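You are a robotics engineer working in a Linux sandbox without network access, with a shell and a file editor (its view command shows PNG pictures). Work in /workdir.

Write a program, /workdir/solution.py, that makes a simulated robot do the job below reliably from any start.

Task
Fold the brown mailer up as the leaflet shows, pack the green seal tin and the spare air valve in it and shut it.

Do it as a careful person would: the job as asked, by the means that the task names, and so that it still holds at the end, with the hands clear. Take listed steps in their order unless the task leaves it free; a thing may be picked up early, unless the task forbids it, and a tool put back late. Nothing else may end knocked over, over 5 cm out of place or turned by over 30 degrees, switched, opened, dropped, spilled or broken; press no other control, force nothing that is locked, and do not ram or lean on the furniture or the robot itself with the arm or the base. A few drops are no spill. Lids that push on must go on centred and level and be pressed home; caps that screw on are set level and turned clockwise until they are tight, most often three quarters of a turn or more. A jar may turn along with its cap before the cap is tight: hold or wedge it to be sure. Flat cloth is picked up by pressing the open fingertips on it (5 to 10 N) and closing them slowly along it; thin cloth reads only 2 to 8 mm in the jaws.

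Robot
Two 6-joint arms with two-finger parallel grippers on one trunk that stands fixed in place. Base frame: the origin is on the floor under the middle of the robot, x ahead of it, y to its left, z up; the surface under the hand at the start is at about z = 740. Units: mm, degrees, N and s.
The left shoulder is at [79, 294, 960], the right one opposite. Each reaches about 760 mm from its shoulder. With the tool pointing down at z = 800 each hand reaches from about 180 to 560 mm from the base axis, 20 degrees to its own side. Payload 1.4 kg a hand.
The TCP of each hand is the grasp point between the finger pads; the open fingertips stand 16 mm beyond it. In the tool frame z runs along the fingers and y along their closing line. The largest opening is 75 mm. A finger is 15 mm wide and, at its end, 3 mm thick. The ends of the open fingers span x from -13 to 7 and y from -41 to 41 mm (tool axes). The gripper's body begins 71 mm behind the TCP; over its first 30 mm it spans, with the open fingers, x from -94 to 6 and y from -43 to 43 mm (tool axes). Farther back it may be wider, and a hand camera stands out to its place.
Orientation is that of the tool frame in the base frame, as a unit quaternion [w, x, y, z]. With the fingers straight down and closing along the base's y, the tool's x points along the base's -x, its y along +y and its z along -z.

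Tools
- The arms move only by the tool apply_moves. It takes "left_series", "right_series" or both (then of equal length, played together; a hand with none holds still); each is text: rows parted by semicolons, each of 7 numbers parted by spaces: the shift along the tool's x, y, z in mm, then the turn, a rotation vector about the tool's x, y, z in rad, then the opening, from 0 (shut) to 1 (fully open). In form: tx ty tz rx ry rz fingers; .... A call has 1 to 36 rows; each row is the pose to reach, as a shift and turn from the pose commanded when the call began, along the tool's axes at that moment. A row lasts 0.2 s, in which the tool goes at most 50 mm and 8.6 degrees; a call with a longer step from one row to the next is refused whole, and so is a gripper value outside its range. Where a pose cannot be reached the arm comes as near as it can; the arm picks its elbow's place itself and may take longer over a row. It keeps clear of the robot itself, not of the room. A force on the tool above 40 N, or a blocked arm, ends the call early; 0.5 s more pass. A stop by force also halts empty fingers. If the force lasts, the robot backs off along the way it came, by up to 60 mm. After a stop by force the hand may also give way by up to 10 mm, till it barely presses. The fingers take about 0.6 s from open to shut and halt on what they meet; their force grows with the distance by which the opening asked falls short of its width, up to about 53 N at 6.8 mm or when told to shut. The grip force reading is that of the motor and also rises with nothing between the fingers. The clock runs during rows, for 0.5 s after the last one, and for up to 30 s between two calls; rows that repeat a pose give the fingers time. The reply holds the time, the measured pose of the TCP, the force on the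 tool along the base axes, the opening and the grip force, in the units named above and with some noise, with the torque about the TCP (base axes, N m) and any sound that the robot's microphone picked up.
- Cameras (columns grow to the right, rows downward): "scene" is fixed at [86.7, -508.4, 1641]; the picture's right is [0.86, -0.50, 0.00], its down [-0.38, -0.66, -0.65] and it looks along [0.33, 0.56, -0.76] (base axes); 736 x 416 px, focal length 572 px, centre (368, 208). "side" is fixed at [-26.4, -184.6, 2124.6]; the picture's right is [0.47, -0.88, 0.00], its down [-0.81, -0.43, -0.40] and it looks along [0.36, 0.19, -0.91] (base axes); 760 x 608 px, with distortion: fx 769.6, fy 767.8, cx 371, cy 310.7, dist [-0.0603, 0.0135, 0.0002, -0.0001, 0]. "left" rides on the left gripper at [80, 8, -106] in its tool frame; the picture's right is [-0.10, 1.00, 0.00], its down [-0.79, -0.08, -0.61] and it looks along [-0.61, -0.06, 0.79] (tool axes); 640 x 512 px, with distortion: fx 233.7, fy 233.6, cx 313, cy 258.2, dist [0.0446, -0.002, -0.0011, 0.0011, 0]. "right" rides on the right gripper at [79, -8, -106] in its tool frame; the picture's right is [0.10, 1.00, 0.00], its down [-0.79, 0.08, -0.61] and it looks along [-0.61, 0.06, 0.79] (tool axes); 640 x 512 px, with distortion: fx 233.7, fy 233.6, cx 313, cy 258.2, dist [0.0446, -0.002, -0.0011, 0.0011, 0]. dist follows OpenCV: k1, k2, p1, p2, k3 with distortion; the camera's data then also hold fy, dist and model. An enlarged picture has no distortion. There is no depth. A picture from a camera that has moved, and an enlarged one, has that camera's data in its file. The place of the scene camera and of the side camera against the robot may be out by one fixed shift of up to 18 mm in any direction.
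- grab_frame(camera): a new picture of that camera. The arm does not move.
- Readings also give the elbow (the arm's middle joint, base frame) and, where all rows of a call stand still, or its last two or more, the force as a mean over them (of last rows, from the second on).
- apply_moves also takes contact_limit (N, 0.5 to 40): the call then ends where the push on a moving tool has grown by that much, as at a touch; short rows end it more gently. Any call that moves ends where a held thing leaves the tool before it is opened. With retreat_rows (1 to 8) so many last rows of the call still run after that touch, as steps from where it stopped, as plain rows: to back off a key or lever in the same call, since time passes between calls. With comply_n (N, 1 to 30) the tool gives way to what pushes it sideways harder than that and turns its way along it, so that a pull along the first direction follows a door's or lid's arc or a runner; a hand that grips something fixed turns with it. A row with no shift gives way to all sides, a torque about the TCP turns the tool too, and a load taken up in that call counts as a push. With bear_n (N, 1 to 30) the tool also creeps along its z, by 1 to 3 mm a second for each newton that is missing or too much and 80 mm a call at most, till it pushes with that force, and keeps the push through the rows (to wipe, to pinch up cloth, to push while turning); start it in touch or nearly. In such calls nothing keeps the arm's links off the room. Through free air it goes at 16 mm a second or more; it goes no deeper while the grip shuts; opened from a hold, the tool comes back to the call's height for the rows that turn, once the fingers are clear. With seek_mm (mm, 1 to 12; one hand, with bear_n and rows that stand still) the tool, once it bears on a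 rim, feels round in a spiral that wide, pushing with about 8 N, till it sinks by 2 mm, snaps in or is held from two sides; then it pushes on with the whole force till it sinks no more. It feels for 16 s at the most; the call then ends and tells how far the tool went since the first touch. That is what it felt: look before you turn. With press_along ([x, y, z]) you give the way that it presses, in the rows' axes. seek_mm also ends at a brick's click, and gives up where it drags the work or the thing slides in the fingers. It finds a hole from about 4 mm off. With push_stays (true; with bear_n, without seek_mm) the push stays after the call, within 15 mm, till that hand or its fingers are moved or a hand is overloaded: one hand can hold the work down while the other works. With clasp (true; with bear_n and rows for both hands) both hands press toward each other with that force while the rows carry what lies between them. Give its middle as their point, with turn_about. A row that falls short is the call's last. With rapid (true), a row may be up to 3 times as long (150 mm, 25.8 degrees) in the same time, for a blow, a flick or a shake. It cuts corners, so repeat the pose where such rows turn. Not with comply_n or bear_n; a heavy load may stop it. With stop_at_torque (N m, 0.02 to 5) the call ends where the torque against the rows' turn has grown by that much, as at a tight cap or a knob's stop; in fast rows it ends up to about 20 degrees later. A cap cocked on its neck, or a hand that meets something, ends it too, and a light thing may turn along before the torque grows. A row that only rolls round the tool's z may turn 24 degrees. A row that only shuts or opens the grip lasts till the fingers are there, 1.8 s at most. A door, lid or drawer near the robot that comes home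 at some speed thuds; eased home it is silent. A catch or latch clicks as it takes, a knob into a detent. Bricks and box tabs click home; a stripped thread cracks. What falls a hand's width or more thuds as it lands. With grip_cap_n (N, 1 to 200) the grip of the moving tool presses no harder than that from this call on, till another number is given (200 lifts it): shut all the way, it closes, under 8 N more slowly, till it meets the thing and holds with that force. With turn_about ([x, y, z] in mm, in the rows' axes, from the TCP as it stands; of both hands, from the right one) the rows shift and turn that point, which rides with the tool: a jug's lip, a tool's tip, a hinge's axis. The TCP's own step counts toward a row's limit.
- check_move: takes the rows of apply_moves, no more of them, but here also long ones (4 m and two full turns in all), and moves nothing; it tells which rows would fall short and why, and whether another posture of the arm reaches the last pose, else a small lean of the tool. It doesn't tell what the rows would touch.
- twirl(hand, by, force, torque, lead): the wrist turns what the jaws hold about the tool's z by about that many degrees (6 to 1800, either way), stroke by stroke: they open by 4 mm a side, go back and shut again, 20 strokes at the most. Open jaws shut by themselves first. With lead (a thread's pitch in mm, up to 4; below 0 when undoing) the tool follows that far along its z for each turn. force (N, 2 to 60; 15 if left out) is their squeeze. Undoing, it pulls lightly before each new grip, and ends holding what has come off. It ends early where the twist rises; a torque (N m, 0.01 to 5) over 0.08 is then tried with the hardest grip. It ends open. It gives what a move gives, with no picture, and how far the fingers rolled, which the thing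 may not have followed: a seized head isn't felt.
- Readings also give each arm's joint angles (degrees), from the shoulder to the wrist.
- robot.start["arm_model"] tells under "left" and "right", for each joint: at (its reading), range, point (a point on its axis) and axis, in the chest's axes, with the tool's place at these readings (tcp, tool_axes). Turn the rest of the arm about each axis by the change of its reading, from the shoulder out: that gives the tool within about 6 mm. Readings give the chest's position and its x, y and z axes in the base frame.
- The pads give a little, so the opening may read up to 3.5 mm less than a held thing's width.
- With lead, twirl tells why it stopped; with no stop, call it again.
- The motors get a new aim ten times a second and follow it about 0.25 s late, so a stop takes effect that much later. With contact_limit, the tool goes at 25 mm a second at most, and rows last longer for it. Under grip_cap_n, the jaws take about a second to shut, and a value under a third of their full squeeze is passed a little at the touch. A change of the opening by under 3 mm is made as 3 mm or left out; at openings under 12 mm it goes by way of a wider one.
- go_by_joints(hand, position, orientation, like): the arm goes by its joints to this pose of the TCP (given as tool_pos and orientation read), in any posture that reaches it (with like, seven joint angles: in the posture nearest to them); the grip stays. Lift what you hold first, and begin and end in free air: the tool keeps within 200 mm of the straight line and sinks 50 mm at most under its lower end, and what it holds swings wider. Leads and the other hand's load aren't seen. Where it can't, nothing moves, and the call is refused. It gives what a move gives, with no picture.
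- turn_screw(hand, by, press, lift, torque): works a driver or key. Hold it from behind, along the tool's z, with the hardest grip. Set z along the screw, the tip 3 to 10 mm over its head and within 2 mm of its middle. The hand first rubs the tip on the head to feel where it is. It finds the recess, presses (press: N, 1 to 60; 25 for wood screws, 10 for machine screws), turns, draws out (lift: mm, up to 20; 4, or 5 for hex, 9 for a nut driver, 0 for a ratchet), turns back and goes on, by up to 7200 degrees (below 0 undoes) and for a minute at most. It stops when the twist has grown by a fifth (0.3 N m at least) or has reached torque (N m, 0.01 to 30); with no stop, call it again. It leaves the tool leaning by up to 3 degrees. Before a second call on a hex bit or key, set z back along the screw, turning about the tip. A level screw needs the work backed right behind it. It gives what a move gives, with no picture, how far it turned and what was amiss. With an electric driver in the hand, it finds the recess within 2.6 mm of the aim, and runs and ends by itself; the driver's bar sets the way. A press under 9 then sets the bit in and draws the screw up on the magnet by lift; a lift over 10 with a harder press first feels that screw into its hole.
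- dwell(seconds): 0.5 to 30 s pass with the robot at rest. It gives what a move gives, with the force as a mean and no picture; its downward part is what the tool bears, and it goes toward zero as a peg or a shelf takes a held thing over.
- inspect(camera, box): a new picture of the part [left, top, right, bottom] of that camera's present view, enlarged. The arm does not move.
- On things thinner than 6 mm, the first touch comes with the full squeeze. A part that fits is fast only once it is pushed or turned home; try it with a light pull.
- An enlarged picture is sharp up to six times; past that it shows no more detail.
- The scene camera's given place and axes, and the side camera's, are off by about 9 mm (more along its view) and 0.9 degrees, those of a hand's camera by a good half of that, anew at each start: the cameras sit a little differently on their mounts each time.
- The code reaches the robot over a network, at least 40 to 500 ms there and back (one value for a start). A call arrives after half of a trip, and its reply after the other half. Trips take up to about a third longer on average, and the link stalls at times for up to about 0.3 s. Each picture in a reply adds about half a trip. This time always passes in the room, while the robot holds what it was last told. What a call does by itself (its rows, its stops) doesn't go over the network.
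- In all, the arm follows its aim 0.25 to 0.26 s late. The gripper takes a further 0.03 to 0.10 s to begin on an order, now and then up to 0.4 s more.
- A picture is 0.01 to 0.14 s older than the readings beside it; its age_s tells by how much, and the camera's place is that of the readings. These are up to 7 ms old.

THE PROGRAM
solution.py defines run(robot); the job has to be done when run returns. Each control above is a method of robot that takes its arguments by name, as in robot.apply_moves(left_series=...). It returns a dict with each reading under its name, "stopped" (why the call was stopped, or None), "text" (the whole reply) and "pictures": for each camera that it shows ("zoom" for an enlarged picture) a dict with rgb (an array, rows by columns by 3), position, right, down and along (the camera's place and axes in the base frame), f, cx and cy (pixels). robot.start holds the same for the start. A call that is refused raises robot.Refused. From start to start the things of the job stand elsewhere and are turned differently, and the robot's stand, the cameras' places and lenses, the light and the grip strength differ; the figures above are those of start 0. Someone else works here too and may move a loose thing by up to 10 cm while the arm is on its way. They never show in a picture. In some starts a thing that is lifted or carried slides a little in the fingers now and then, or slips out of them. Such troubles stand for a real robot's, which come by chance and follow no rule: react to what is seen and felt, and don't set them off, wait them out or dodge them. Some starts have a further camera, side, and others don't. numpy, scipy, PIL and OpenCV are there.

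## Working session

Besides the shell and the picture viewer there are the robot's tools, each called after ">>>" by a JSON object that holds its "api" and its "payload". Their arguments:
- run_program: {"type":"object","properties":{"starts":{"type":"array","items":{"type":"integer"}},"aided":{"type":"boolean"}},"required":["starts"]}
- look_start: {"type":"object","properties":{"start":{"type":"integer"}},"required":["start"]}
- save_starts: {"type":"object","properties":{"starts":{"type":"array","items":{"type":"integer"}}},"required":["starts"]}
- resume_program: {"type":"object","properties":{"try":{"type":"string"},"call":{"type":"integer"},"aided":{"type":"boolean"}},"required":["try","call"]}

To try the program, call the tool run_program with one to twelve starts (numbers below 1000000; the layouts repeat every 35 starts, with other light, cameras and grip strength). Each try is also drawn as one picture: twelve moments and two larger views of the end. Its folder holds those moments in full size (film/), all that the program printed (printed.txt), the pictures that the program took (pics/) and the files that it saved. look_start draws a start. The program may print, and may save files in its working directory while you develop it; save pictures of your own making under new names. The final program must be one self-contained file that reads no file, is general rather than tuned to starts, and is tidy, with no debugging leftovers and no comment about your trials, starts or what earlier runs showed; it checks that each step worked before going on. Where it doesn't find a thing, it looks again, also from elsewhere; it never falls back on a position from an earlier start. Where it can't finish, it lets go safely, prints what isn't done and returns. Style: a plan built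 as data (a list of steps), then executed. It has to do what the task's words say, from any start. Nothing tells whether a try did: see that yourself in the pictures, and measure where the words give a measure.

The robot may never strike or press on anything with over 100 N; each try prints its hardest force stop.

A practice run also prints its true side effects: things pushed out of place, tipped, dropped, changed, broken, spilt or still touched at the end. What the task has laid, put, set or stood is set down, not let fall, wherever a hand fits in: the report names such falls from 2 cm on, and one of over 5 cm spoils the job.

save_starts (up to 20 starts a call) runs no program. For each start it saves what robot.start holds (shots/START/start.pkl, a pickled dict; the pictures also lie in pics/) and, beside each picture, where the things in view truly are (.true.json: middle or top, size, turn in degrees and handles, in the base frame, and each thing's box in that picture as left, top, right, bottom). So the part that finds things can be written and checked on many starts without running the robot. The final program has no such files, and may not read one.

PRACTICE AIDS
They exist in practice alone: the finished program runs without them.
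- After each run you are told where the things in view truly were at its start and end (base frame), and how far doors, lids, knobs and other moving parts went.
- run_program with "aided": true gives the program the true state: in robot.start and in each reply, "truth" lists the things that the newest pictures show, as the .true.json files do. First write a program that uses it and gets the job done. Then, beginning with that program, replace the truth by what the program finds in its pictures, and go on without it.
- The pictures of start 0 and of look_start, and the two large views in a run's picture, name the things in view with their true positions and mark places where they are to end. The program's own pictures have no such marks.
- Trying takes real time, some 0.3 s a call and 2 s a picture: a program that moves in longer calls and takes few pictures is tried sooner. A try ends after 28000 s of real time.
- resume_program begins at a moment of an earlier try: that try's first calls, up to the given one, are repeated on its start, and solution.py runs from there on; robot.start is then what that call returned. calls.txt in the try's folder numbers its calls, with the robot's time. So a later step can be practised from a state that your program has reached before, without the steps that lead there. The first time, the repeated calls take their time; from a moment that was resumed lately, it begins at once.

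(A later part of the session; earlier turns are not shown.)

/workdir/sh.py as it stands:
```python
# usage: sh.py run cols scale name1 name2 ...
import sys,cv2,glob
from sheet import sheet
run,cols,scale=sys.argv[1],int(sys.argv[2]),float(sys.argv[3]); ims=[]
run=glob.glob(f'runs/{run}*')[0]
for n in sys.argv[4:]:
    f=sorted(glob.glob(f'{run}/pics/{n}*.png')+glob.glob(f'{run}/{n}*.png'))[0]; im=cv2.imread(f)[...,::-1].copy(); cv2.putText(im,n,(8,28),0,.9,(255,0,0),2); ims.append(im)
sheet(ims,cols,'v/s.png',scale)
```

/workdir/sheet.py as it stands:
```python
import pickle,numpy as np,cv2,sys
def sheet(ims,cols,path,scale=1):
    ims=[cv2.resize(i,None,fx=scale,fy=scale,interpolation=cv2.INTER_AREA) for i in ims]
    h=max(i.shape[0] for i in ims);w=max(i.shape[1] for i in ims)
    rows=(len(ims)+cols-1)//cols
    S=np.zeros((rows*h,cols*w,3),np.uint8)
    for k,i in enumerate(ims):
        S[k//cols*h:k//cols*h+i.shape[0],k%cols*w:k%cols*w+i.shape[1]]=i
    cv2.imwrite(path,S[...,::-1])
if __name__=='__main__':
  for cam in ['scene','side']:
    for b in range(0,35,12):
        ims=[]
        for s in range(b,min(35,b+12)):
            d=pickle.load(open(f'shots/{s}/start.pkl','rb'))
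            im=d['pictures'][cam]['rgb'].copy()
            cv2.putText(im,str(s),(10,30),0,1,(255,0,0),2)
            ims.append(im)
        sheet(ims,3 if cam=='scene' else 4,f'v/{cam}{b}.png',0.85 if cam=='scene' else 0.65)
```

```bash
cd /workdir; cat lib/g_room.py; ls runs/079_start17 runs/079_start17/pics | head -60; cat runs/079_start17/log.txt | cut -c1-230 | head -70
```

```text
# ---------------------------------------------------------------- where to work

STAND_FRONT, STAND_TOP = 150, 930
HAND_BALLS = vec((80, 0, -122, 20), (-75, 40, -65, 25), (-75, -40, -65, 25), (-15, 40, -65, 22), (-15, -40, -65, 22), (0, 0, 5, 12))
WALLS_UP = {"front": 90, "back": 60}
BOXED = {"front": 90, "back": 90, **{f"{hand} {part}": 90 for hand in HANDS for part in ("front ear", "back ear", "outer", "top", "inner")}}


def blank_poses(m):
    return {LEFT: [lifter(m, -119, 0), lifter(m, -180, 150, 10), lifter_on_arc(m, 45, 105, 55, lean=15), lifter_on_arc(m, 133, 66, 8, lean=15)],
            RIGHT: [back_pin(m, 3), back_pin(m, 130, y=150, lean=25), front_grip(m, RIGHT, 82, up=100, x=42, lean=24, tipped=82),
                    front_grip(m, RIGHT, 138, x=42, lean=24)]}


def ear_poses(m, hand):
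    return [leaning(m, hand, (170, 92, 22), 48, 10, -90), leaning(m, hand, (150, 48, 30), 48, 38, 5),
            ear_pusher(m, hand, -1, 0, 12, 0, 37, 36), ear_pusher(m, hand, -1, 140, 0, 0, 37, 36), ear_pusher(m, hand, 1, 145, 21, 9, 31, 28)]


def side_poses(m, hand):
    return [straddle(m, hand, 250, 70, 52), straddle(m, hand, 240, 14, 52), side_raiser(m, hand, 88, 48, 40), side_grip(m, hand, 100, 30, y=-56)]


def wing_poses(m, hand):
    return [wing_pusher(m, hand, 0, 90, 20), wing_pusher(m, hand, 0), wing_pusher(m, hand, 160), lid_grip(m, hand, 0, -8, 55, 35),
            lid_grip(m, hand, 0, 50, 100, 45), packer(m, hand, 30, -30, 92), packer(m, hand, 30, -11, 11)]


# Name -> (the place wished for, the least distance from the table's edge, the mailer's shape, the hands' farthest poses).
STATIONS = {
    "blank": ((410, -45, 183), 85, {}, blank_poses),
    "left ears": ((415, -140, -90), 80, WALLS_UP,
                  lambda m: {LEFT: ear_poses(m, LEFT), RIGHT: [front_grip(m, RIGHT, 90, x=42, lean=24)]}),
    "right side": ((415, -5, -90), 80, WALLS_UP,
                   lambda m: {RIGHT: ear_poses(m, RIGHT) + side_poses(m, RIGHT),
                              LEFT: [front_grip(m, LEFT, 90), ear_rail(m, LEFT, 66, (25, -15, 40)), ear_rail(m, LEFT, 92)]}),
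    "left side": ((420, -90, -87), 80, WALLS_UP, lambda m: {LEFT: side_poses(m, LEFT), RIGHT: [side_grip(m, RIGHT, 36)]}),
    "wings": ((415, -5, -89), 80, BOXED, lambda m: {hand: wing_poses(m, hand) for hand in HANDS}),
    "flap": ((435, -35, -108), 80, BOXED,
             lambda m: {RIGHT: [lid_grip(m, RIGHT, 80, 24, 30, 30), roof_grip(m, RIGHT, 0, 46, 44, above=25)]}),
}


class Room:
    """What the arms have to mind: the table's edge, the leaflet, the robot's stand and their own limits."""

    def __init__(self, arms, edge, corner, facing):
        self.arms, self.edge, self.corner = arms, edge, corner
        self.leaflet_axes = about(UP, facing) @ about((0, 1, 0), LEAFLET_LEAN)

    def leaflet_gap(self, points):
        depth, along, up = ((points - self.corner) @ self.leaflet_axes).T
        return np.linalg.norm([np.minimum(depth, 0), np.minimum(along, 0), np.maximum(up - LEAFLET_HEIGHT, 0)], axis=0) - np.maximum(
            np.minimum(depth, along), 0)

    def clearance(self, hand, pose):
        """Millimetres that the hand and wrist have to spare at this pose; a degree in a joint counts for 2.5."""
        arm = self.arms[hand]
        q = arm.solve(pose.p, pose.R)
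        (_, _, forearm, wrist), _ = arm.chain(q)
        housing = wrist - 60 * (level(q[0]) * cos(q[1:4].sum()) - UP * sin(q[1:4].sum()))
        balls = np.r_[pose.p + HAND_BALLS[:, :3] @ pose.R.T, [wrist, housing, forearm]]
        radii = np.r_[HAND_BALLS[:, 3], 30, 35, 42]
        stand = np.maximum(balls[:, 0] - STAND_FRONT, balls[:, 2] - STAND_TOP) + 10
        joints = 2.5 * min((q - JOINT_LOW).min(), (JOINT_HIGH - q).min())
        stretch = 2 * (UPPER_ARM + FOREARM) * (1 - cos((q[2] - ELBOW_BEND) / 2))
        return min(joints, stretch, (np.minimum(self.leaflet_gap(balls), stand) - radii).min())

    def spare(self, name, place):
        """The clearances of the mailer and the hands when it stands here for the work of this station."""
        _, inset, angles, poses = STATIONS[name]
        m = Mailer(place, angles)
        hands = [self.clearance(hand, pose) for hand, each in poses(m).items() for pose in each]
        return vec(*hands, self.leaflet_gap(m.outline()[0]).min() + 10, 40 + 2 * (place[0] - self.edge - inset))

    def station(self, name):
        """The place nearest to the wished one that leaves enough to spare."""
        wish = vec(*STATIONS[name][0])

        def shortfalls(place):
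            return np.r_[np.maximum(40 - self.spare(name, place), 0), (place - wish) * (0.15, 0.08, 0.5)]

        starts = [wish + (x, y, yaw) for x in (0, -45) for y in (0, -110, 45) for yaw in (0, 6)]
        start = min(starts, key=lambda place: np.linalg.norm(shortfalls(place)))
        return least_squares(shortfalls, start, x_scale=(20, 20, 4), max_nfev=12).x


runs/079_start17:
calls.txt
ck_8.pkl
ck_9.pkl
film
film.png
locates.pkl
log.txt
pics
printed.txt
solution.py

runs/079_start17/pics:
268_right.json
268_right.png
287_left.json
287_left.png
288_right.json
288_right.png
289_left.json
289_left.png
290_right.json
290_right.png
299_left.json
299_left.png
300_right.json
300_right.png
302_left.json
302_left.png
303_right.json
303_right.png
311_left.json
311_left.png
312_right.json
312_right.png
314_left.json
314_left.png
316_left.json
316_left.png
318_left.json
318_left.png
321_left.json
321_left.png
322_left.json
322_left.png
323_right.json
323_right.png
329_left.json
329_left.png
330_right.json
330_right.png
339_left.json
339_left.png
340_right.json
340_right.png
342_left.json
342_left.png
344_left.json
344_left.png
346_left.json
 228  435 == 8 raise the right side
 247  468  loc lift_side:1486 [429  17 -91] err [-1.6  0.8  1.2] front=76 LFE=81 LBE=78 RFE=77 RBE=75 RO=43(+1)  mis 0.05 0.3s 
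 247  468 == 9 roll the right side in and lock it
 249  468  loc lock_first_side:1554 [429  17 -91] err [-1.5  0.8  1.2] front=76 LFE=81 LBE=78 RFE=77 RBE=75 RO=43(+1)  mis 0.05 0.4s 
 258  486  loc erect_back:1543 [434  16 -89] err [-2.5 -0.6  0.8] front=77 LFE=80 LBE=78 back=79(-0) RFE=77  mis 0.01 0.3s 
 261  488  loc erect_back:1547 [434  16 -89] err [-2.1 -0.3  0.8] front=77 LFE=80 LBE=78 back=79(-1) RFE=77  mis 0.01 0.4s 
 270  500  loc erect_back:1543 [435  15 -89] err [-3.2 -0.3  0.6] front=77 LFE=80 LBE=80 back=93(+0) RFE=77  mis 0.01 0.3s 
 272  504    roll_side:1494: l [-99   9  47] F[-2 -1 10] g0 r [248 -35 164] F[-3 -4 -1] g0 RO=43 RT=1 RI=1 LO=0 LT=-0 LI=0 front=77
 274  508    roll_side:1495: l [-99   9  47] F[-1  0 11] g0 r [190 -21  39] F[ 0 -3  4] g0 RO=37 RT=1 RI=1 LO=0 LT=-0 LI=0 front=77
 276  511    roll_side:1496: l [-102    9   47] F[-8  0 12] g0 r [117 -21  77] F[ 6  3 -3] g40 RO=80 RT=-12 RI=-14 LO=6 LT=-0 LI=0 front=77
 278  515    roll_side:1497: l [-104   10   44] F[-9  2 12] g0 r [ 96 -24  46] F[ 7 -1  3] g45 RO=78 RT=-19 RI=-2 LO=17 LT=0 LI=0 front=75
 280  515    FITFAIL the mailer is not in view
 280  515  loc roll_side:1503 [430  29 -98] err [  1.8 -14.3   9.6] front=75 LFE=80 LBE=91(-9) LO=17(-17) back=93 RFE=86 RBE=89 RO=78(+11) RT=-19(+89) tilt 17 mis 9.00 0.2s BAD
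 280  515 PRINT roll the right side in and lock it: the mailer does not look as it should
 287  529  loc lock_first_side:1554 [ 416   79 -104] err [-2.6 -0.1  0.1] front=69 LFE=67(+15) LBE=76 LO=14 RFE=77(+12) RO=44(+47) RT=-11(+82)  mis 0.02 0.4s BAD
 296  544  loc erect_back:1543 [ 417   78 -104] err [-3.4  0.5 -0.1] front=69 LFE=67 LBE=78 back=93(+0) RT=-11  mis 0.02 0.3s 
 298  549    roll_side:1494: l [-97   4  45] F[0 0 8] g0 r [245 -41 161] F[-1  3  0] g0 RO=44 RT=-11 RI=1 LO=1 LT=1 LI=1 front=69
 300  552    roll_side:1495: l [-97   4  45] F[1 0 7] g0 r [178 -24  39] F[ 1 -2  5] g0 RO=39 RT=-11 RI=1 LO=1 LT=1 LI=1 front=69
 302  556    roll_side:1496: l [-99   4  44] F[-2  1  9] g0 r [102 -26  84] F[ 6 -3  3] g40 RO=90 RT=-7 RI=3 LO=6 LT=1 LI=1 front=69
 304  559    roll_side:1497: l [-98   5  45] F[-1  2  7] g0 r [ 66 -34  61] F[ 8 -3 10] g43 RO=90 RT=63 RI=18 LO=7 LT=1 LI=1 front=69
 306  559  loc roll_side:1503 [ 408  110 -118] err [-5.  -0.6  0.7] LFE=67 LBE=109(-24) LO=7 back=92 RFE=96 RBE=90 RO=90 RI=18(+12) RT=65  mis 0.01 0.3s 
 308  565    roll_side:1504: l [-74   6  44] F[0 1 8] g0 r [ 81 -27  42] F[-2  1  6] g20 RO=90 RT=58 RI=97 LO=7 LT=1 LI=1 front=69
 310  568    click_side:1513: l [-74   6  44] F[-1  0  8] g0 r [ 82 -23  40] F[ 6 -2  8] g21 RO=90 RT=58 RI=100 LO=7 LT=1 LI=1 front=68
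 312  570    click_side:1515: l [-74   6  44] F[-1  1  8] g0 r [ 87 -23  40] F[ 5 -1  8] g8 RO=90 RT=58 RI=122 LO=7 LT=1 LI=1 front=68
 314  572    click_side:1516: l [-74   6  44] F[-1  0  8] g0 r [ 86 -23  40] F[-1 -2  8] g10 RO=90 RT=55 RI=122 LO=7 LT=1 LI=1 front=68
 316  575    click_side:1519: l [-74   6  44] F[0 0 7] g0 r [ 87 -23  32] F[ 2 -2 23] g10 RO=90 RT=55 RI=122 LO=7 LT=1 LI=1 front=67
 318  577    click_side:1519: l [-74   6  44] F[-1  1  8] g0 r [ 90 -24  21] F[ 0  0 24] g11 RO=90 RT=56 RI=122 LO=7 LT=1 LI=1 front=67
 320  580    click_side:1525: l [-74   4  44] F[0 0 8] g0 r [ 85 -24  38] F[ 0  1 -4] g19 RO=90 RT=46 RI=119 LO=7 LT=1 LI=1 front=67
 322  582    click_side:1515: l [-73   2  44] F[ 0 -1  9] g0 r [ 94 -21  38] F[2 2 1] g8 RO=90 RT=55 RI=124 LO=7 LT=1 LI=1 front=67
 324  584    click_side:1516: l [-73   2  44] F[-2  0  8] g0 r [ 93 -20  38] F[5 1 0] g9 RO=90 RT=56 RI=123 LO=7 LT=1 LI=1 front=67
 326  586    click_side:1519: l [-73   1  44] F[ 1 -1  8] g0 r [ 97 -21  29] F[-1 -1 17] g9 RO=90 RT=57 RI=122 LO=7 LT=1 LI=1 front=66
 328  588    click_side:1519: l [-73   1  43] F[ 0 -1  8] g0 r [101 -22  22] F[ 4  0 28] g9 RO=90 RT=58 RI=122 LO=7 LT=1 LI=1 front=66
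 330  590    click_side:1525: l [-73   1  44] F[-1 -1  9] g0 r [ 88 -23  35] F[-1  1 -5] g20 RO=90 RT=46 RI=118 LO=7 LT=1 LI=1 front=66
 332  593    click_side:1515: l [-73   1  44] F[-1 -1  8] g0 r [ 95 -22  35] F[-6  2 -5] g8 RO=90 RT=56 RI=124 LO=7 LT=1 LI=1 front=66
 334  595    click_side:1516: l [-73   1  44] F[ 0 -1  8] g0 r [ 95 -22  35] F[-6  2 -5] g9 RO=90 RT=56 RI=123 LO=7 LT=1 LI=1 front=66
 336  597    click_side:1519: l [-73   1  43] F[ 0 -1  8] g0 r [ 97 -23  25] F[-3  3 10] g9 RO=90 RT=58 RI=122 LO=7 LT=1 LI=1 front=66
 338  599    click_side:1519: l [-73   1  43] F[-1 -1  8] g0 r [ 99 -24  21] F[ 2  0 26] g9 RO=90 RT=58 RI=122 LO=7 LT=1 LI=1 front=66
 340  602    click_side:1525: l [-73   1  43] F[-1 -1  9] g0 r [ 89 -25  36] F[-2  2 -4] g20 RO=90 RT=46 RI=118 LO=7 LT=1 LI=1 front=66
 342  608    click_side:1526: l [-73   0  43] F[-1 -1  8] g0 r [150 -30  92] F[-5  0 -3] g70 RO=83 RT=42 RI=79 LO=8 LT=1 LI=1 front=66
 342  608 PRINT roll the right side in and lock it: the side wall's tab has not clicked
 349  620  loc lock_first_side:1554 [451  74 -92] err [-1.5  0.   0. ] front=65 LFE=65 LBE=78(+27) LO=6 RFE=77(+12) RO=51(+1) RI=74(-8) RT=37  mis 0.07 0.4s 
 358  635  loc erect_back:1543 [456  73 -92] err [-3.6 -0.1  0.5] front=65 LFE=65 LBE=80 back=93(+1) RFE=77 RBE=88  mis 0.01 0.3s 
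 360  639    roll_side:1499: l [-99   6  45] F[ 0 -1  8] g0 r [150 -20  84] F[ 0 -5  2] g72 RO=48 RT=37 RI=74 LO=1 LT=0 LI=1 front=65
 362  645    roll_side:1500: l [-100    7   45] F[0 0 8] g0 r [ 78 -25  55] F[ 0  1 -3] g44 RO=76 RT=34 RI=84 LO=6 LT=0 LI=1 front=65
 364  645  loc roll_side:1503 [454  81 -95] err [-4.7  0.7  0.4] LFE=65 LBE=89(-11) LO=6 back=92 RFE=82 RBE=89 RO=76(+13) RI=83(-53) RT=34(+36)  mis 0.01 0.3s 
 366  649    roll_side:1504: l [-94   5  42] F[0 1 9] g0 r [ 60 -12  50] F[ 8 -4 11] g35 RO=86 RT=-10 RI=128 LO=6 LT=0 LI=1 front=66
 368  651    click_side:1513: l [-94   5  41] F[-1  0  8] g0 r [64 -7 47] F[ 2 -9 19] g32 RO=87 RT=-7 RI=132 LO=6 LT=0 LI=1 front=65
 370  653    click_side:1515: l [-99   1  31] F[ 1 -1  4] g0 r [74 -5 41] F[ 1 -5  8] g12 RO=90 RT=46 RI=127 LO=-3 LT=0 LI=1 front=66
 372  655    click_side:1516: l [-99   1  31] F[0 0 3] g0 r [77 -4 40] F[-6  1  8] g10 RO=90 RT=53 RI=122 LO=0 LT=-0 LI=1 front=66
 374  657    click_side:1519: l [-99   1  31] F[-1  1  3] g0 r [79 -6 33] F[-1 -5 24] g10 RO=90 RT=54 RI=122 LO=3 LT=-0 LI=1 front=65
 376  659    click_side:1519: l [-99   1  31] F[0 0 2] g0 r [81 -7 18] F[-3  0 20] g10 RO=90 RT=56 RI=122 LO=2 LT=-0 LI=1 front=65
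 378  662    click_side:1525: l [-99   1  30] F[-1 -1  2] g0 r [ 88 -11  35] F[ 0  1 -2] g19 RO=90 RT=45 RI=122 LO=4 LT=-0 LI=1 front=65
 380  664    click_side:1515: l [-99   1  30] F[-1 -1  1] g0 r [ 91 -11  35] F[ 1 -2  0] g8 RO=90 RT=56 RI=123 LO=-2 LT=-1 LI=1 front=65
 382  666    click_side:1516: l [-99   1  30] F[ 0 -1  2] g0 r [ 92 -10  35] F[ 2 -2  0] g9 RO=90 RT=57 RI=122 LO=-1 LT=-1 LI=1 front=65
 384  668    click_side:1519: l [-99   0  30] F[ 0 -1  0] g0 r [ 94 -15  20] F[ 0 -1  8] g9 RO=90 RT=57 RI=122 LO=2 LT=-1 LI=1 front=65
 386  670    click_side:1519: l [-99   0  29] F[-1 -1  1] g0 r [ 97 -16  15] F[ 0  0 23] g9 RO=90 RT=58 RI=122 LO=3 LT=-1 LI=1 front=65
 388  673    click_side:1525: l [-99   0  29] F[1 0 1] g0 r [ 92 -12  35] F[-5  5 -3] g20 RO=90 RT=46 RI=121 LO=4 LT=-1 LI=1 front=65
 390  675    click_side:1515: l [-99   0  29] F[0 0 2] g0 r [ 94 -12  35] F[-3  1  0] g8 RO=90 RT=56 RI=123 LO=-4 LT=1 LI=1 front=65
 392  677    click_side:1516: l [-99   0  29] F[0 0 0] g0 r [ 93 -12  35] F[-3  3 -1] g8 RO=90 RT=57 RI=122 LO=-3 LT=1 LI=1 front=65
 394  679    click_side:1519: l [-99   0  29] F[0 0 1] g0 r [ 97 -15  20] F[1 0 8] g9 RO=90 RT=57 RI=122 LO=2 LT=-2 LI=1 front=65
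 396  681    click_side:1519: l [-99   0  29] F[ 0 -1  1] g0 r [ 98 -17  14] F[ 0  0 21] g9 RO=90 RT=58 RI=122 LO=2 LT=-2 LI=1 front=65
 398  684    click_side:1525: l [-99   0  29] F[ 0 -1  0] g0 r [ 90 -11  34] F[ 0  1 -4] g20 RO=90 RT=46 RI=120 LO=3 LT=-1 LI=1 front=65
 400  689    click_side:1526: l [-99   0  29] F[-1 -1  1] g0 r [150 -21  94] F[-3  5 -4] g70 RO=52 RT=28 RI=78 LO=3 LT=-1 LI=1 front=65
 400  689 PRINT roll the right side in and lock it: the side wall's tab has not clicked
 404  696 PRINT NOT DONE 9 roll the right side in and lock it
```

View /workdir/start0/pics/000_scene.png

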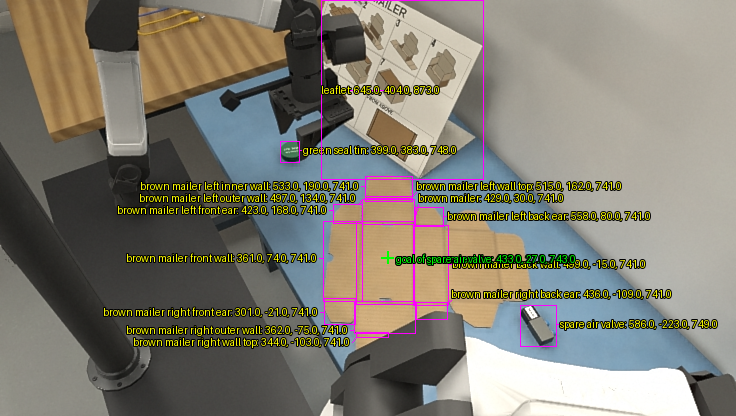

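```bash
cd /workdir; ls src runs | tr '\n' ' '; for r in 057 061 062 066; do echo "--- $r"; cat runs/${r}*/printed.txt | cut -c1-220 | head -45; done
```

```text
runs: 003_start1 004_start21 005_start23 006_start1 007_start2 008_start2 009_start2 010_start2 011_start2 012_start2 013_start2 014_start2 015_start2 016_start2 017_start1 018_start16 018_start2 019_start1 019_start16 020_start1 020_start16 020_start2 021_start2 021_start5 022_start5 023_start5 024_start3 024_start5 025_start5 026_start3 026_start5 027_start2 027_start3 027_start5 028_start5 029_start5 030_start5 031_start5 032_start17 033_start17 034_start17 035_start5 036_start5 037_start5 038_start5 039_start5 040_start17 041_start17 042_start17 043_start17 044_start17 045_start17 046_start17 047_start17 048_start17 049_start17 050_start17 051_start17 052_start17 053_start17 054_start17 055_start17 056_start17 057_start17 058_start17 059_start17 060_start17 061_start17 062_start17 063_start17 064_start17 065_start17 066_start17 067_start17 068_start17 069_start17 070_start17 071_start17 072_start11 072_start18 072_start2 072_start23 072_start4 072_start8 073_start2 074_start2 075_start10 075_start17 075_start2 075_start4 076_start17 077_start17 078_start17 079_start17  src: base0.py common.py e1.py e2.py e3.py e4.py e5.py e6.py kin.py x1.py x10.py x11.py x12.py x13.py x14.py x15.py x16.py x17.py x18.py x19.py x2.py x20.py x21.py x22.py x23.py x24.py x25.py x26.py x27.py x28.py x3.py x4.py x5.py x6.py x7.py x8.py x9.py --- 057
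    {} elbow: [217.9, -224.0, 1173.0]
right joints allow a turn about the tool's z of: [90.0, -150.0]
chest position: [-0.6, 0.0, 960.0]
chest axes: [[1.0, 0.0, 0.0003], [0.0, 1.0, 0.0], [-0.0003, 0.0, 1.0]]
a [87.5 -5.  14.9] [-5. -1.  3.] 35.8 RO=88 RT=66 RI=91 back=91 RBE=89 RFE=89 front=83 [443.0, -39.0, 742.0] -87.
    {} 
push [111.4 -10.5  10.8] [ 5.  8. -4.] 36.0 RO=90 RT=66 RI=114 back=91 RBE=90 RFE=90 front=83 [443.0, -40.0, 742.0] -87.
    {} 
shut [ 96.2 -13.3  12.5] [-5. -5.  4.] 8.6 RO=90 RT=67 RI=113 back=91 RBE=90 RFE=90 front=83 [443.0, -42.0, 744.0] -88.
    {} 
lean- [ 89.1 -10.3  15.4] [ -8. -11.   8.] 9.2 RO=90 RT=69 RI=111 back=91 RBE=90 RFE=90 front=83 [446.0, -34.0, 745.0] -88.
    {} 
down [ 84.5 -14.2   5.4] [-1. -8. 27.] 9.6 RO=90 RT=70 RI=110 back=91 RBE=90 RFE=90 front=83 [446.0, -28.0, 741.0] -88.
    {} 
open [ 92.9 -10.8  18.3] [ 5.  3. -3.] 44.4 RO=90 RT=70 RI=109 back=91 RBE=90 RFE=90 front=83 [446.0, -28.0, 741.0] -88.
clock: 341.5
left_tool_pos: [454.9, 55.6, 788.7]
left_orientation: [0.454, 0.019, 0.891, 0.014]
left_wrist_force: [3.2, 1.5, 12.3]
left_mean force: [2.16, 2.26, 12.41]
left_torque: [-0.13, 0.5, -0.05]
left_finger_gap: 2.0
left_grip_force: 59.9
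left_joint angles: [40.9, 35.5, 0.0, 121.2, -22.6, 122.4, 24.4]
left_elbow: [190.9, 185.8, 1175.1]
right_tool_pos: [422.4, -126.6, 773.7]
right_orientation: [0.158, 0.054, 0.986, 0.012]
right_wrist_force: [5.0, 3.4, -2.8]
right_mean force: [4.87, 3.62, -2.69]
right_torque: [-0.05, 0.08, -0.08]
right_finger_gap: 44.4
right_grip_force: 0.0
right_joint angles: [25.5, 35.3, 0.0, 107.6, 20.4, 97.4, 30.7]
right_elbow: [216.0, -226.1, 1175.1]
right joints allow a turn about the tool's z of: [90.0, -150.0]
chest position: [-0.4, 0.0, 960.0]
chest axes: [[1.0, 0.0, 0.0001], [0.0, 1.0, 0.0], [-0.0001, 0.0, 1.0]]
--- 061
   place [436. -36. -90.] was [433.1 -38.7 -90.4] 
over [-97.1   0.7  70.3] [-1.  1.  3.] 75.0 LO=-0 LT=1 LI=1? back=68 LBE=76 LFE=71 front=83 [436.0, -36.0, 741.0] -90.
CHECKPOINT over call 167
75 [-96.5   2.9  61.2] [-5.  3.  9.] 75.0 LO=-0 LT=1 LI=1? back=64 LBE=80 LFE=71 front=83 [436.0, -36.0, 741.0] -90.
60 [-97.1  -3.5  58.7] [-3.  1. 13.] 59.6 LO=0 LT=1 LI=1? back=77 LBE=81 LFE=71 front=83 [436.0, -36.0, 741.0] -90.
45 [-96.8  -5.8  55.8] [-2.  4. 17.] 44.8 LO=0 LT=1 LI=1? back=77? LBE=80 LFE=71 front=83 [436.0, -36.0, 741.0] -90.
28 [-96.   -4.9  51.3] [-4.  4. 18.] 27.2 LO=0 LT=1? LI=1? back=92 LBE=84 LFE=72 front=84 [436.0, -36.0, 741.0] -90.
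CHECKPOINT rails call 179
135 [ 82.6 -18.9  35.8] [-4. -2.  4.] 35.6 RO=87 RT=79 RI=58 back=91 RBE=89 RFE=89 front=84 [436.0, -36.0, 741.0] -90.
160 [ 86.7 -17.9  30.6] [-6. -2.  4.] 22.0 RO=89 RT=86 RI=74 back=91 RBE=89 RFE=89 front=84 [436.0, -36.0, 741.0] -90.
a [88.3 -4.2 17.9] [-8. -2.  6.] 22.4 RO=90 RT=87 RI=77 back=91 RBE=90 RFE=89 front=84 [439.0, -37.0, 741.0] -88.
shut [92.3 -5.  17.1] [ 1.  1. 13.] 8.6 RO=90 RT=70 RI=110 back=91 RBE=90 RFE=90 front=85 [440.0, -37.0, 741.0] -88.
open [95.2 -9.4 19.4] [ 5.  3. -4.] 44.2 RO=90 RT=70 RI=109 back=91 RBE=90 RFE=90 front=85 [444.0, -38.0, 742.0] -86.
--- 062
75 [-96.8   2.9  60.9] [-4.  3. 10.] 75.0 LO=-0 LT=1 back=64 LBE=79 LFE=71 front=83 [436.0, -36.0, 741.0] -90.
60 [-96.9  -3.1  58.4] [-0.  2. 14.] 59.6 LO=0 LT=1 back=76 LBE=80 LFE=71 front=83 [436.0, -36.0, 741.0] -90.
45 [-95.7  -3.4  56.1] [-6.  4. 16.] 44.8 LO=0 LT=1? back=86 LBE=82 LFE=71 front=82 [437.0, -36.0, 741.0] -91.
28 [-95.6  -3.   51.6] [-5.  2. 19.] 27.2 LO=0 LT=1? back=92 LBE=85 LFE=72 front=84 [437.0, -36.0, 741.0] -91.
135 [ 82.4 -19.   35.1] [-5. -1.  4.] 32.8 RO=87 RT=80 RI=59 back=91 RBE=89 RFE=89 front=84 [437.0, -36.0, 741.0] -91.
160 [ 87.3 -17.5  30.8] [-6. -2.  3.] 19.8 RO=89 RT=80 RI=80 back=91 RBE=89 RFE=89 front=84 [437.0, -36.0, 741.0] -91.
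a [88.4 -4.4 17.6] [-5. -2.  4.] 22.8 RO=89 RT=82 RI=82 back=91 RBE=89 RFE=89 front=84 [440.0, -38.0, 741.0] -89.
CHECKPOINT a call 188
19 [87.5 -5.9 16.6] [-7. -4.  9.] 19.8 RO=90 RT=80 RI=88 back=91 RBE=90 RFE=90 front=84 [440.0, -38.0, 741.0] -89.
15 [90.9 -5.4 16.8] [2. 2. 9.] 15.2 RO=90 RT=71 RI=101 back=91 RBE=90 RFE=90 front=84 [440.0, -38.0, 741.0] -89.
   STOP 195 stopped in row 3 (right hand): the held thing left the tool; the commanded pose is now the measured one
11.5 [92.9 -5.1 16.6] [-1.  0.  2.] 10.6 RO=90 RT=69 RI=109 back=90 RBE=90 RFE=90 front=84 [440.0, -38.0, 741.0] -89.
open [88.7 -6.9 19.7] [ 0.  0. -3.] 44.4 RO=88 RT=66 RI=87 back=89 RBE=89 RFE=89 front=83 [441.0, -39.0, 741.0] -88.
--- 066
   place [440. -38. -89.] was [436. -36. -90.] 
up [88.8 -6.4 26.7] [ 2.  3. -5.] 22.2 RO=89 RT=81 RI=82 back=91 RFE=89 front=83 [445.0, -40.0, 743.0] -86.
      grip 0.4
shut [92.  -8.2 27.6] [-0. -0. -1.] 8.6 RO=90 RT=70 RI=110 back=91 RBE=90 RFE=90 front=84 [445.0, -39.0, 743.0] -87.
      grip 60.0
CHECKPOINT shut call 195
cap [92.1 -8.4 27.4] [1. 1. 1.] 9.0 RO=90 RT=70 RI=110 back=91 RBE=90 RFE=90 front=84 [445.0, -39.0, 743.0] -87.
      grip 14.4
10 [93.2 -9.7 20.8] [-3. -0. 19.] 9.0 RO=90 RT=72 RI=108 back=91 RBE=90 RFE=90 front=84 [445.0, -39.0, 741.0] -87.
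      grip 14.5
   HEAR 202 heard: click
18 [ 94.  -11.1  11.6] [-2. -1. 20.] 9.6 RO=90 RT=82 RI=98 back=91 RBE=90 RFE=90 front=88 [445.0, -39.0, 741.0] -87.
      grip 12.9
24 [ 95.9 -13.8   1.6] [ 1.  1. 19.] 9.4 RO=90 RT=83 RI=98 back=91 RBE=90 RFE=90 front=88 [445.0, -39.0, 741.0] -87.
      grip 12.7
28 [ 97.1 -16.9  -4.1] [ 2.  1. 27.] 9.2 RO=90 RT=83 RI=98 back=91 RBE=90 RFE=90 front=88 [445.0, -39.0, 741.0] -87.
      grip 10.5
open [ 95.2 -16.6  18.5] [ 6.  3. -2.] 35.6 RO=90 RT=82 RI=97 back=91 RBE=90 RFE=89 front=88 [444.0, -39.0, 742.0] -88.
      grip 0.1
```

```bash
cd /workdir; python3 sh.py 079 3 0.75 287_left 288_right 299_left 311_left 312_right 314_left
```

```text
(no output)
```

View /workdir/v/s.png

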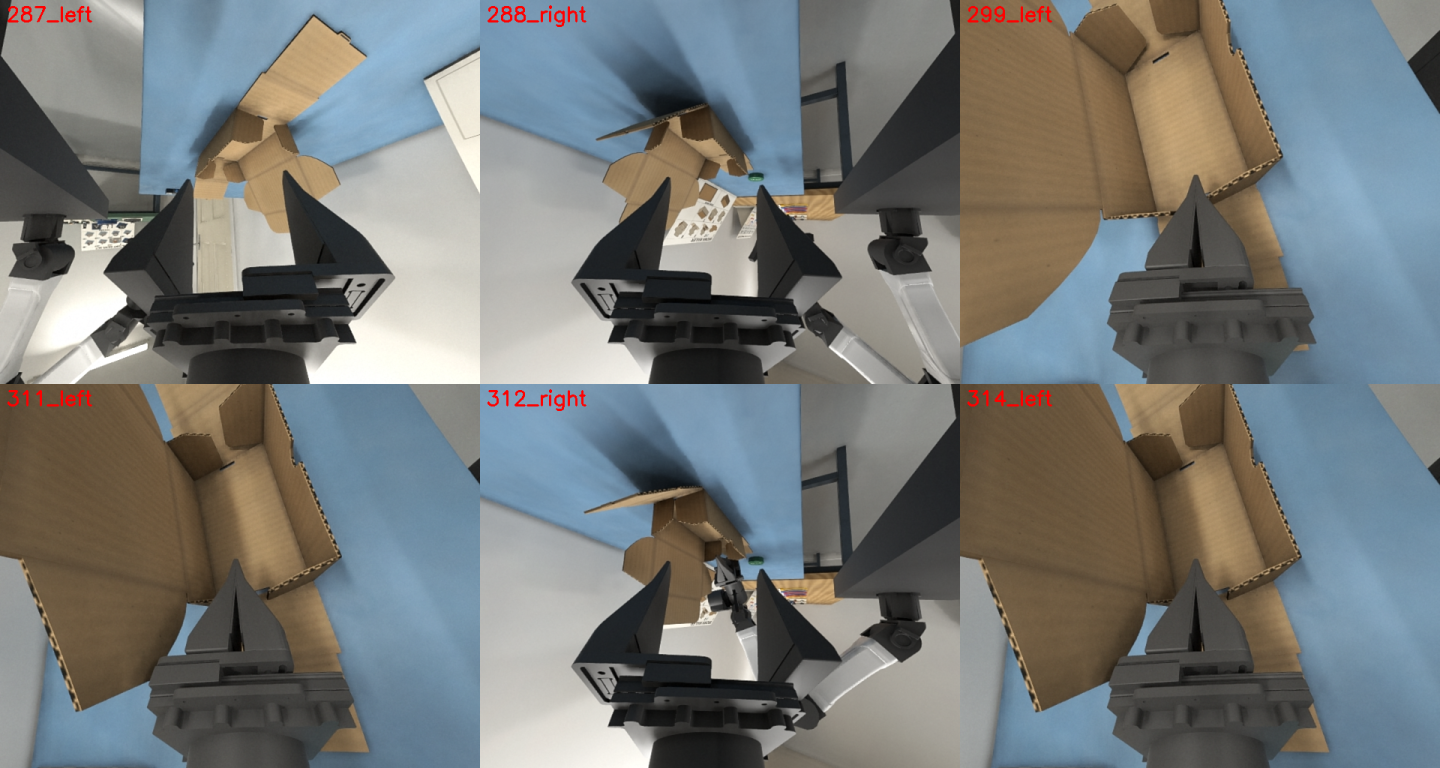

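```bash
cd /workdir; for r in 075_start17 075_start2 075_start4; do echo "--- $r"; sed -n '/== 5/,$p' runs/$r/log.txt | cut -c1-200 | head -24; done; for r in 076 077 078; do echo "--- $r"; cut -c1-190 runs/${r}*/log.txt | head -16; done
```

```text
--- 075_start17
 167  296 == 5 raise the front wall
 169  296  loc raise_front:1400 [ 403  -46 -174] err [-2.4 -0.2  0.6] back=80(-1)  mis 0.01 0.3s 
 182  326  loc raise_front:1417 [ 406  -46 -174] err [-3.1 -1.   0.7] front=90 back=60(-0)  mis 0.01 0.3s 
 185  332  loc carry:1074 [ 409 -139  -91] err [-0.3 -1.5  0.6] front=92 back=61  mis 0.01 0.2s 
 185  332 == 6 fold the left ears in
 197  372  loc fold_ears:1452 [ 406 -138  -89] err [-0.1 -0.6  0.3] front=92 back=66(-1) LFE=81(+17) LBE=78(-25)  mis 0.01 0.3s BAD
 197  372 == 7 fold the right ears in
 203  379  loc hold_front:1093 [ 405 -141  -90] err [ 0.1 -0.4  1.1] LFE=81 LBE=78  mis 0.01 0.4s 
 213  391  loc hold_front:1103 [ 405 -140  -89] err [ 0.6 -0.8  1. ] front=90 back=67 LFE=81 LBE=78  mis 0.00 0.3s 
 216  395  loc carry:1074 [413  13 -92] err [-1.6 -0.6  0.4] front=92 back=67 LFE=81 LBE=78  mis 0.01 0.3s 
 228  434  loc fold_ears:1452 [414  12 -92] err [-2.5 -0.2  0.5] RFE=77(-15) RBE=75(-11) front=92 back=66(-0) LFE=81 LBE=78  mis 0.01 0.4s BAD
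 228  434 == 8 raise and lock the right side
 231  444    STOP raise_side:1463 stopped in row 6 (left hand): the force on the tool passed its limit at 45 N (the readings are from after the 
 231  444 PRINT raise and lock the right side: stopped in row 6 (left hand): the force on the tool passed its limit at 45 N (the readings are from after the stop); the commanded pose is now the measur
 238  454  loc hold_front:1093 [400  50 -89] err [-2.3  0.5  0.6] RFE=77 RBE=75 front=78(+9) LFE=81 LBE=78  mis 0.03 0.4s BAD
 248  466  loc hold_front:1103 [402  52 -89] err [-2.1  0.   0.8] RFE=77 RBE=75 front=90 back=68 LFE=81 LBE=78  mis 0.00 0.3s 
 256  483  loc raise_side:1469 [398  53 -88] err [-3.4 -0.4 -0. ] RFE=89 RBE=88 front=92 RI=35(-18) RT=66(+16) RO=87 back=68 LFE=81 LBE=78  mis 0.00 0.3s BAD
 262  490  loc lock_first_side:1500 [397  57 -89] err [-3.9 -0.6  1. ] RFE=88 RBE=86 front=83 RI=34 RT=72 RO=83 back=68(-0) LFE=81  mis 0.01 0.3s 
 274  510  loc lock_first_side:1508 [394  56 -86] err [-4.2 -1.7  0.3] RFE=88 RBE=88 front=83 RI=35 RT=70 RO=85 back=71(+0) LFE=81 LBE=86  mis 0.01 0.3s 
 281  524    STOP roll_side:1491 stopped in row 2 (right hand): the held thing left the tool; the commanded pose is now the measured one
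 292  544 PRINT raise and lock the right side: the side wall's tab has not clicked
 300  558  loc hold_front:1093 [387  51 -92] err [-2.4 -1.   0.1] RFE=80(+9) RBE=75(+14) RI=73(-37) RT=40(+28) RO=52(+27) LFE=81 LBE=78  mis 0.01 0.3s 
 310  570  loc hold_front:1103 [393  52 -91] err [-3.9 -0.2  0.8] RFE=85 RBE=75(+14) front=89 RI=73(-40) RT=40(+25) RO=48(+29) back=74 LFE=81 LBE=78  mis 0.01 0.3s 
 313  580    STOP raise_side:1463 stopped in row 6 (left hand): the force on the tool passed its limit at 40 N (the readings are from after the 
--- 075_start2
 151  264 == 5 raise the front wall
 153  264  loc raise_front:1400 [ 430  -57 -175] err [-4.9  3.   1. ] back=76(-0)  mis 0.01 0.3s 
 166  293  loc raise_front:1417 [ 433  -56 -176] err [-6.8  3.4  1.3] front=90 back=59(-0)  mis 0.01 0.3s 
 169  298  loc carry:1074 [ 396 -224  -89] err [-1.5  1.2  0.4] front=93 back=60  mis 0.00 0.2s 
 169  298 == 6 fold the left ears in
 181  336  loc fold_ears:1452 [ 395 -223  -89] err [-1.5  1.9  1.1] LFE=70(+10) front=93 LBE=77(+15) back=67(-1)  mis 0.00 0.3s BAD
 181  336 == 7 fold the right ears in
 187  343  loc hold_front:1093 [ 388 -223  -89] err [-1.7  1.6  1.1] LFE=70 LBE=77  mis 0.01 0.3s 
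 197  353  loc hold_front:1103 [ 389 -223  -89] err [-3.8  1.7  1. ] LFE=70 front=90 LBE=77 back=67  mis 0.00 0.2s 
 200  359  loc carry:1074 [392  21 -91] err [-5.2  3.4  0.7] LFE=70 front=92 LBE=77 back=67  mis 0.00 0.3s 
 212  397  loc fold_ears:1452 [393  21 -91] err [-5.6  2.5  1.1] LFE=70 front=92 RFE=80(+0) LBE=77 back=67(-0) RBE=76(-12)  mis 0.00 0.4s BAD
 212  397 == 8 raise and lock the right side
 215  406    STOP raise_side:1463 stopped in row 6 (left hand): the force on the tool passed its limit at 44 N (the readings are from after the 
 215  406 PRINT raise and lock the right side: stopped in row 6 (left hand): the force on the tool passed its limit at 44 N (the readings are from after the stop); the commanded pose is now the measur
 222  415  loc hold_front:1093 [390  55 -89] err [-5.2  3.9  0.6] LFE=70 front=78(+38) RFE=80 LBE=77 RBE=76  mis 0.03 0.3s BAD
 232  426  loc hold_front:1103 [400  55 -89] err [-6.6  3.   0.7] LFE=70 front=90 RFE=80 LBE=77 back=68 RBE=76  mis 0.00 0.3s 
 235  435    STOP raise_side:1463 stopped in row 6 (left hand): the force on the tool passed its limit at 44 N (the readings are from after the 
 235  435 PRINT raise and lock the right side: stopped in row 6 (left hand): the force on the tool passed its limit at 44 N (the readings are from after the stop); the commanded pose is now the measur
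 242  444  loc hold_front:1093 [378  93 -86] err [24.2 20.9  2. ] LFE=70 front=78(-15) RFE=80 LBE=77 RBE=76 tilt 27 mis 0.19 0.4s BAD
 246  451 PRINT raise and lock the right side: the front wall is not in the jaws
 250  457 PRINT NOT DONE 8 raise and lock the right side
--- 075_start4
 157  317 == 5 raise the front wall
 159  317  loc raise_front:1400 [ 413  -49 -176] err [-3.4 -3.3 -0.5] back=78(-1)  mis 0.01 0.3s 
 172  350  loc raise_front:1417 [ 418  -50 -176] err [-4.7 -2.7 -1.2] front=90 back=59(-0)  mis 0.01 0.3s 
 175  357  loc carry:1074 [ 408 -147  -90] err [-4.  -3.5 -0.2] front=93 back=60  mis 0.00 0.2s 
 175  357 == 6 fold the left ears in
 187  398  loc fold_ears:1452 [ 407 -147  -89] err [-4.2 -2.1 -0.4] LFE=105(-29) front=93 back=67(-1) LBE=76(+14)  mis 0.00 0.4s BAD
 187  398 == 7 fold the right ears in
 193  407  loc hold_front:1093 [ 407 -150  -90] err [-4.2 -3.3  0.1] LFE=80(+24) LBE=76  mis 0.00 0.3s 
 203  420  loc hold_front:1103 [ 407 -149  -89] err [-5.3 -3.3 -0.4] LFE=80(+22) front=90 back=67 LBE=76  mis 0.00 0.2s 
 206  426  loc carry:1074 [389  44 -86] err [-2.6 -1.7 -0.7] LFE=80(+22) front=92 back=68 LBE=76  mis 0.00 0.2s 
 218  466  loc fold_ears:1452 [390  44 -86] err [-3.3 -2.  -0.5] RBE=74(-10) RFE=78(-12) LFE=80(+21) front=92 back=68(+0) LBE=76  mis 0.00 0.4s BAD
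 218  466 == 8 raise and lock the right side
 226  484  loc raise_side:1469 [397  46 -85] err [-4.6 -1.7 -0.1] RO=90 RT=47(+31) RBE=91 RI=53(-42) RFE=90 LFE=80 front=92 back=68 LBE=76  mis 0.00 0.3s BAD
 232  493  loc lock_first_side:1500 [395  47 -84] err [-3.  -2.1 -0.8] RO=88 RT=51 RBE=89 RI=53 RFE=89 LFE=80 front=83 back=68(+0)  mis 0.01 0.3s 
 246  517  loc lock_first_side:1508 [396  46 -85] err [-3.9 -2.7 -0.4] RO=88 RT=54 RBE=89 RI=52 RFE=89 LFE=82 front=84 LBE=78  mis 0.01 0.3s 
 263  552 PRINT raise and lock the right side: the side wall's tab has not clicked
 271  567  loc hold_front:1093 [398  35 -86] err [-2.5 -3.2 -1.1] RO=90 RT=72(-13) RBE=90 RI=107(-54) RFE=90 LFE=64(+13) LBE=61(+14)  mis 0.01 0.3s 
 281  580  loc hold_front:1103 [397  36 -85] err [-4.  -1.9 -0.7] RO=90 RT=72(-10) RBE=90 RI=107(-53) RFE=90 LFE=64(+13) front=91 back=81 LBE=61(+14)  mis 0.00 0.3s 
 289  598  loc raise_side:1469 [395  36 -85] err [-3.9 -1.3 -0.2] RO=90 RT=72 RBE=90 RI=107(-76) RFE=90 LFE=64(+13) front=91 back=81 LBE=61(+14)  mis 0.00 0.3s BAD
 295  607  loc lock_first_side:1500 [388  35 -82] err [-3.7 -1.4 -0.4] RO=90 RT=72 RBE=90 RI=107 RFE=90 LFE=64 front=91 back=81(+0)  mis 0.01 0.3s 
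 309  631  loc lock_first_side:1508 [406  33 -82] err [-3.3 -2.8 -0.3] RO=90 RT=72 RBE=90 RI=107 RFE=90 LFE=70 front=91 LBE=65  mis 0.00 0.3s 
 326  665 PRINT raise and lock the right side: the side wall's tab has not clicked
 334  680  loc hold_front:1093 [405  34 -83] err [-2.2 -2.1 -0.7] RO=90 RT=74 RI=105 RFE=90 LFE=66 front=91(+14) LBE=65  mis 0.01 0.4s BAD
 344  694  loc hold_front:1103 [422  35 -80] err [-8.   2.1  0.2] RO=90 RT=74 RI=105 RFE=90 LFE=60 front=88 back=82 LBE=65  mis 0.01 0.3s BAD
--- 076
 229  435    start: l [-18 -53  31] F[-5 -1 21] g2 r [177 -90 151] F[ 1  3 -2] g75 RO=1 RFE=77 RBE=75 front=92 back=66 [-0. -0.  2.] 0 tilt 0
 229  435 [-18.9 -49.6  31.2] [ 0.  0. -9.] [ 0.1  0.  -0.4  0.9  1.1 -1.5]
 231  439    up: l [-21 -49  77] F[ 0  0 -4] g2 r [254 -15  68] F[-2 -4  3] g0 RO=2 RT=0 RI=-0 RFE=77 RBE=75 front=70 back=66 [-5. -1. 24.] 0 tilt 22
 233  443    under: l [-30 -51  72] F[-3  2 -3] g2 r [193 -14   8] F[6 1 2] g0 RO=5 RT=1 RI=1 RFE=77 RBE=75 front=76 back=66 [-19.  -1.  23.] 1 tilt 16
 235  444    30: l [-31 -61  54] F[ 0  4 -3] g2 r [191 -14  17] F[ 1  0 -5] g0 RO=8 RT=7 RI=6 RFE=77 RBE=75 front=77 back=67 [-19.  -4.  14.] 1 tilt 7
 237  446    20: l [-30 -58  42] F[-2 -1  3] g2 r [191 -14  18] F[ 2  1 -4] g0 RO=11 RT=8 RI=8 RFE=77 RBE=75 front=82 back=67 [-17.   0.   8.] 1 tilt 4
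 239  448    10: l [-24 -54  38] F[-6 -1  9] g2 r [190 -14  18] F[ 3  2 -4] g0 RO=9 RT=12 RI=11 RFE=77 RBE=75 front=82 back=67 [-10.   4.   5.] 1 tilt 2
 241  449    4: l [-21 -51  35] F[-5  0  8] g2 r [190 -13  18] F[ 3  1 -4] g0 RO=12 RT=10 RI=10 RFE=77 RBE=75 front=81 back=67 [-4.  8.  3.] 0 tilt 1
--- 077
 228  435 == 8 raise and lock the right side
 230  439    raise_side:1467: l [-24 -56  74] F[ 2  5 -3] g2 r [253 -14  69] F[-1 -4  3] g0 RO=2 RT=0 RI=-0 RFE=77 RBE=75 front=62 back=67
 232  442    raise_side:1468: l [-24 -55  74] F[ 2  5 -3] g2 r [242 -19  11] F[ 0 -3  4] g0 RO=2 RT=0 RI=-0 RFE=77 RBE=75 front=62 back=67
 238  448    raise_side:1470: l [-28 -55  72] F[-1  3 -2] g2 r [201 -16  13] F[ 4  3 -5] g0 RO=3 RT=0 RI=-0 RFE=77 RBE=75 front=64 back=67
 240  451    raise_side:1471: l [-25 -53  38] F[-2 -1  6] g2 r [199 -17  23] F[ 3  4 -5] g0 RO=10 RT=8 RI=8 RFE=77 RBE=75 front=81 back=67
 242  453    raise_side:1472: l [-22 -53  31] F[-6 -2 20] g2 r [193 -19  32] F[ 3  3 -5] g0 RO=13 RT=10 RI=9 RFE=77 RBE=75 front=80 back=67
 244  456    raise_side:1473: l [-22 -53  31] F[-6 -2 19] g2 r [110 -19  83] F[ 0  0 -4] g40 RO=84 RT=6 RI=6 RFE=88 RBE=86 front=80 back=67
 246  458    raise_side:1474: l [-18 -43  32] F[-2 -2 12] g2 r [111 -17  83] F[ 1  0 -5] g40 RO=86 RT=6 RI=5 RFE=89 RBE=88 front=90 back=67
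 248  461    raise_side:1476: l [-18 -54  32] F[-2 -2 12] g2 r [ 76 -19  56] F[ 3 -4  4] g43 RO=90 RT=47 RI=55 RFE=90 RBE=92 front=90 back=67
 250  461  loc raise_side:1478 [425  13 -91] err [-3.6  0.2  0.2] front=90 LFE=81 LBE=78 back=67 RFE=90 RBE=92 RO=90 RI=55(-44) RT=47(+32)  mis 0.01 0.4s BAD
 256  469  loc lock_first_side:1528 [425  13 -91] err [-3.7  0.7  0.9] front=84 LFE=81 LBE=78 back=67(+0) RFE=90 RBE=91 RO=90 RI=55 RT=48  mis 0.02 0.3s 
 259  477    erect_back:1508: l [-124   26   99] F[ 1 -5  3] g0 r [ 78 -18  55] F[ 1 -1  4] g43 RO=90 RT=49 RI=55 RFE=90 RBE=91 front=83 back=67
 261  479    erect_back:1509: l [-99  39  69] F[-1 -5  4] g0 r [ 78 -18  55] F[0 0 4] g43 RO=90 RT=49 RI=55 RFE=90 RBE=91 front=83 back=67
 267  488    erect_back:1511: l [-97   4  46] F[0 1 8] g0 r [ 78 -18  54] F[0 1 3] g43 RO=90 RT=50 RI=55 RFE=89 RBE=90 front=83 back=92
 269  488  loc erect_back:1515 [425  13 -91] err [-4.3 -0.2  0.6] front=83 LFE=81 LBE=82 back=92(-0) RFE=89 RBE=90 RO=90 RI=55 RT=50 RW=-3  mis 0.01 0.4s 
 271  492    roll_side:1488: l [-98   4  46] F[0 1 8] g0 r [ 79 -18  39] F[ 0 -2  5] g34 RO=90 RT=59 RI=78 RFE=90 RBE=90 front=83 back=92
--- 078
 228  435 == 8 raise the right side
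 231  438  loc carry:1079 [412  36 -97] err [-1.5  0.3  1.1] front=93 LFE=81 LBE=78 back=67 RFE=77 RBE=75  mis 0.01 0.3s 
 248  467  loc lift_side:1484 [ 429   67 -123] err [ 34.4 -59.7   1.1] front=79 LFE=81 LBE=78 RFE=77 RBE=75 RO=39(+58) tilt 70 mis 0.22 0.3s BAD
 248  467 PRINT raise the right side: the mailer does not look as it should
 255  476  loc hold_front:1098 [ 429   67 -123] err [ 39.8 -64.3   2.5] front=79(-6) LFE=81 LBE=78 RFE=77 RBE=75 RO=39 tilt 70 mis 0.09 0.4s BAD
 262  489 PRINT raise the right side: the front wall is not in the jaws
 269  499  loc hold_front:1098 [ 459   22 -128] err [ 51.9 -37.4   1.3] front=82(-12) LFE=81 LBE=78 RFE=77 RBE=75 RO=38(+15) tilt 73 mis 0.03 0.4s BAD
 269  499    LIMIT hold_front:1100 left joint 6 [-22.4  56.8  53.4  76.5 -41.7 115.2]
 270  504    LIMIT hold_front:1101 left joint 6 [-22.5  57.9  54.3  74.4 -41.7 115.1]
 272  507    STOP hold_front:1102 stopped in row 1 (left hand): the force on the tool passed its limit at 44 N (the readings are from after the 
 272  507 PRINT raise the right side: stopped in row 1 (left hand): the force on the tool passed its limit at 44 N (the readings are from after the stop); the commanded pose is now the measu
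 272  507    LIMIT let_go:1150 left joint 6 [-22.7  58.9  57.6  57.5 -55.  120.9]
 273  508    SHORT let_go:1150 left hand out of reach, approached as far as the arm can: row 1 (row 1: joint 6 at its end (1 is at the shoulder); short by 35.0 mm and 8.0 degrees)
 273  508    LIMIT let_go:1151 left joint 6 [-17.3  60.6  41.7  80.1 -55.  130.8]
 274  509    SHORT let_go:1151 left hand out of reach, approached as far as the arm can: row 1 (row 1: joint 6 at its end (1 is at the shoulder); short by 17.0 mm and 1.0 degrees)
 276  513 PRINT NOT DONE 8 raise the right side
```

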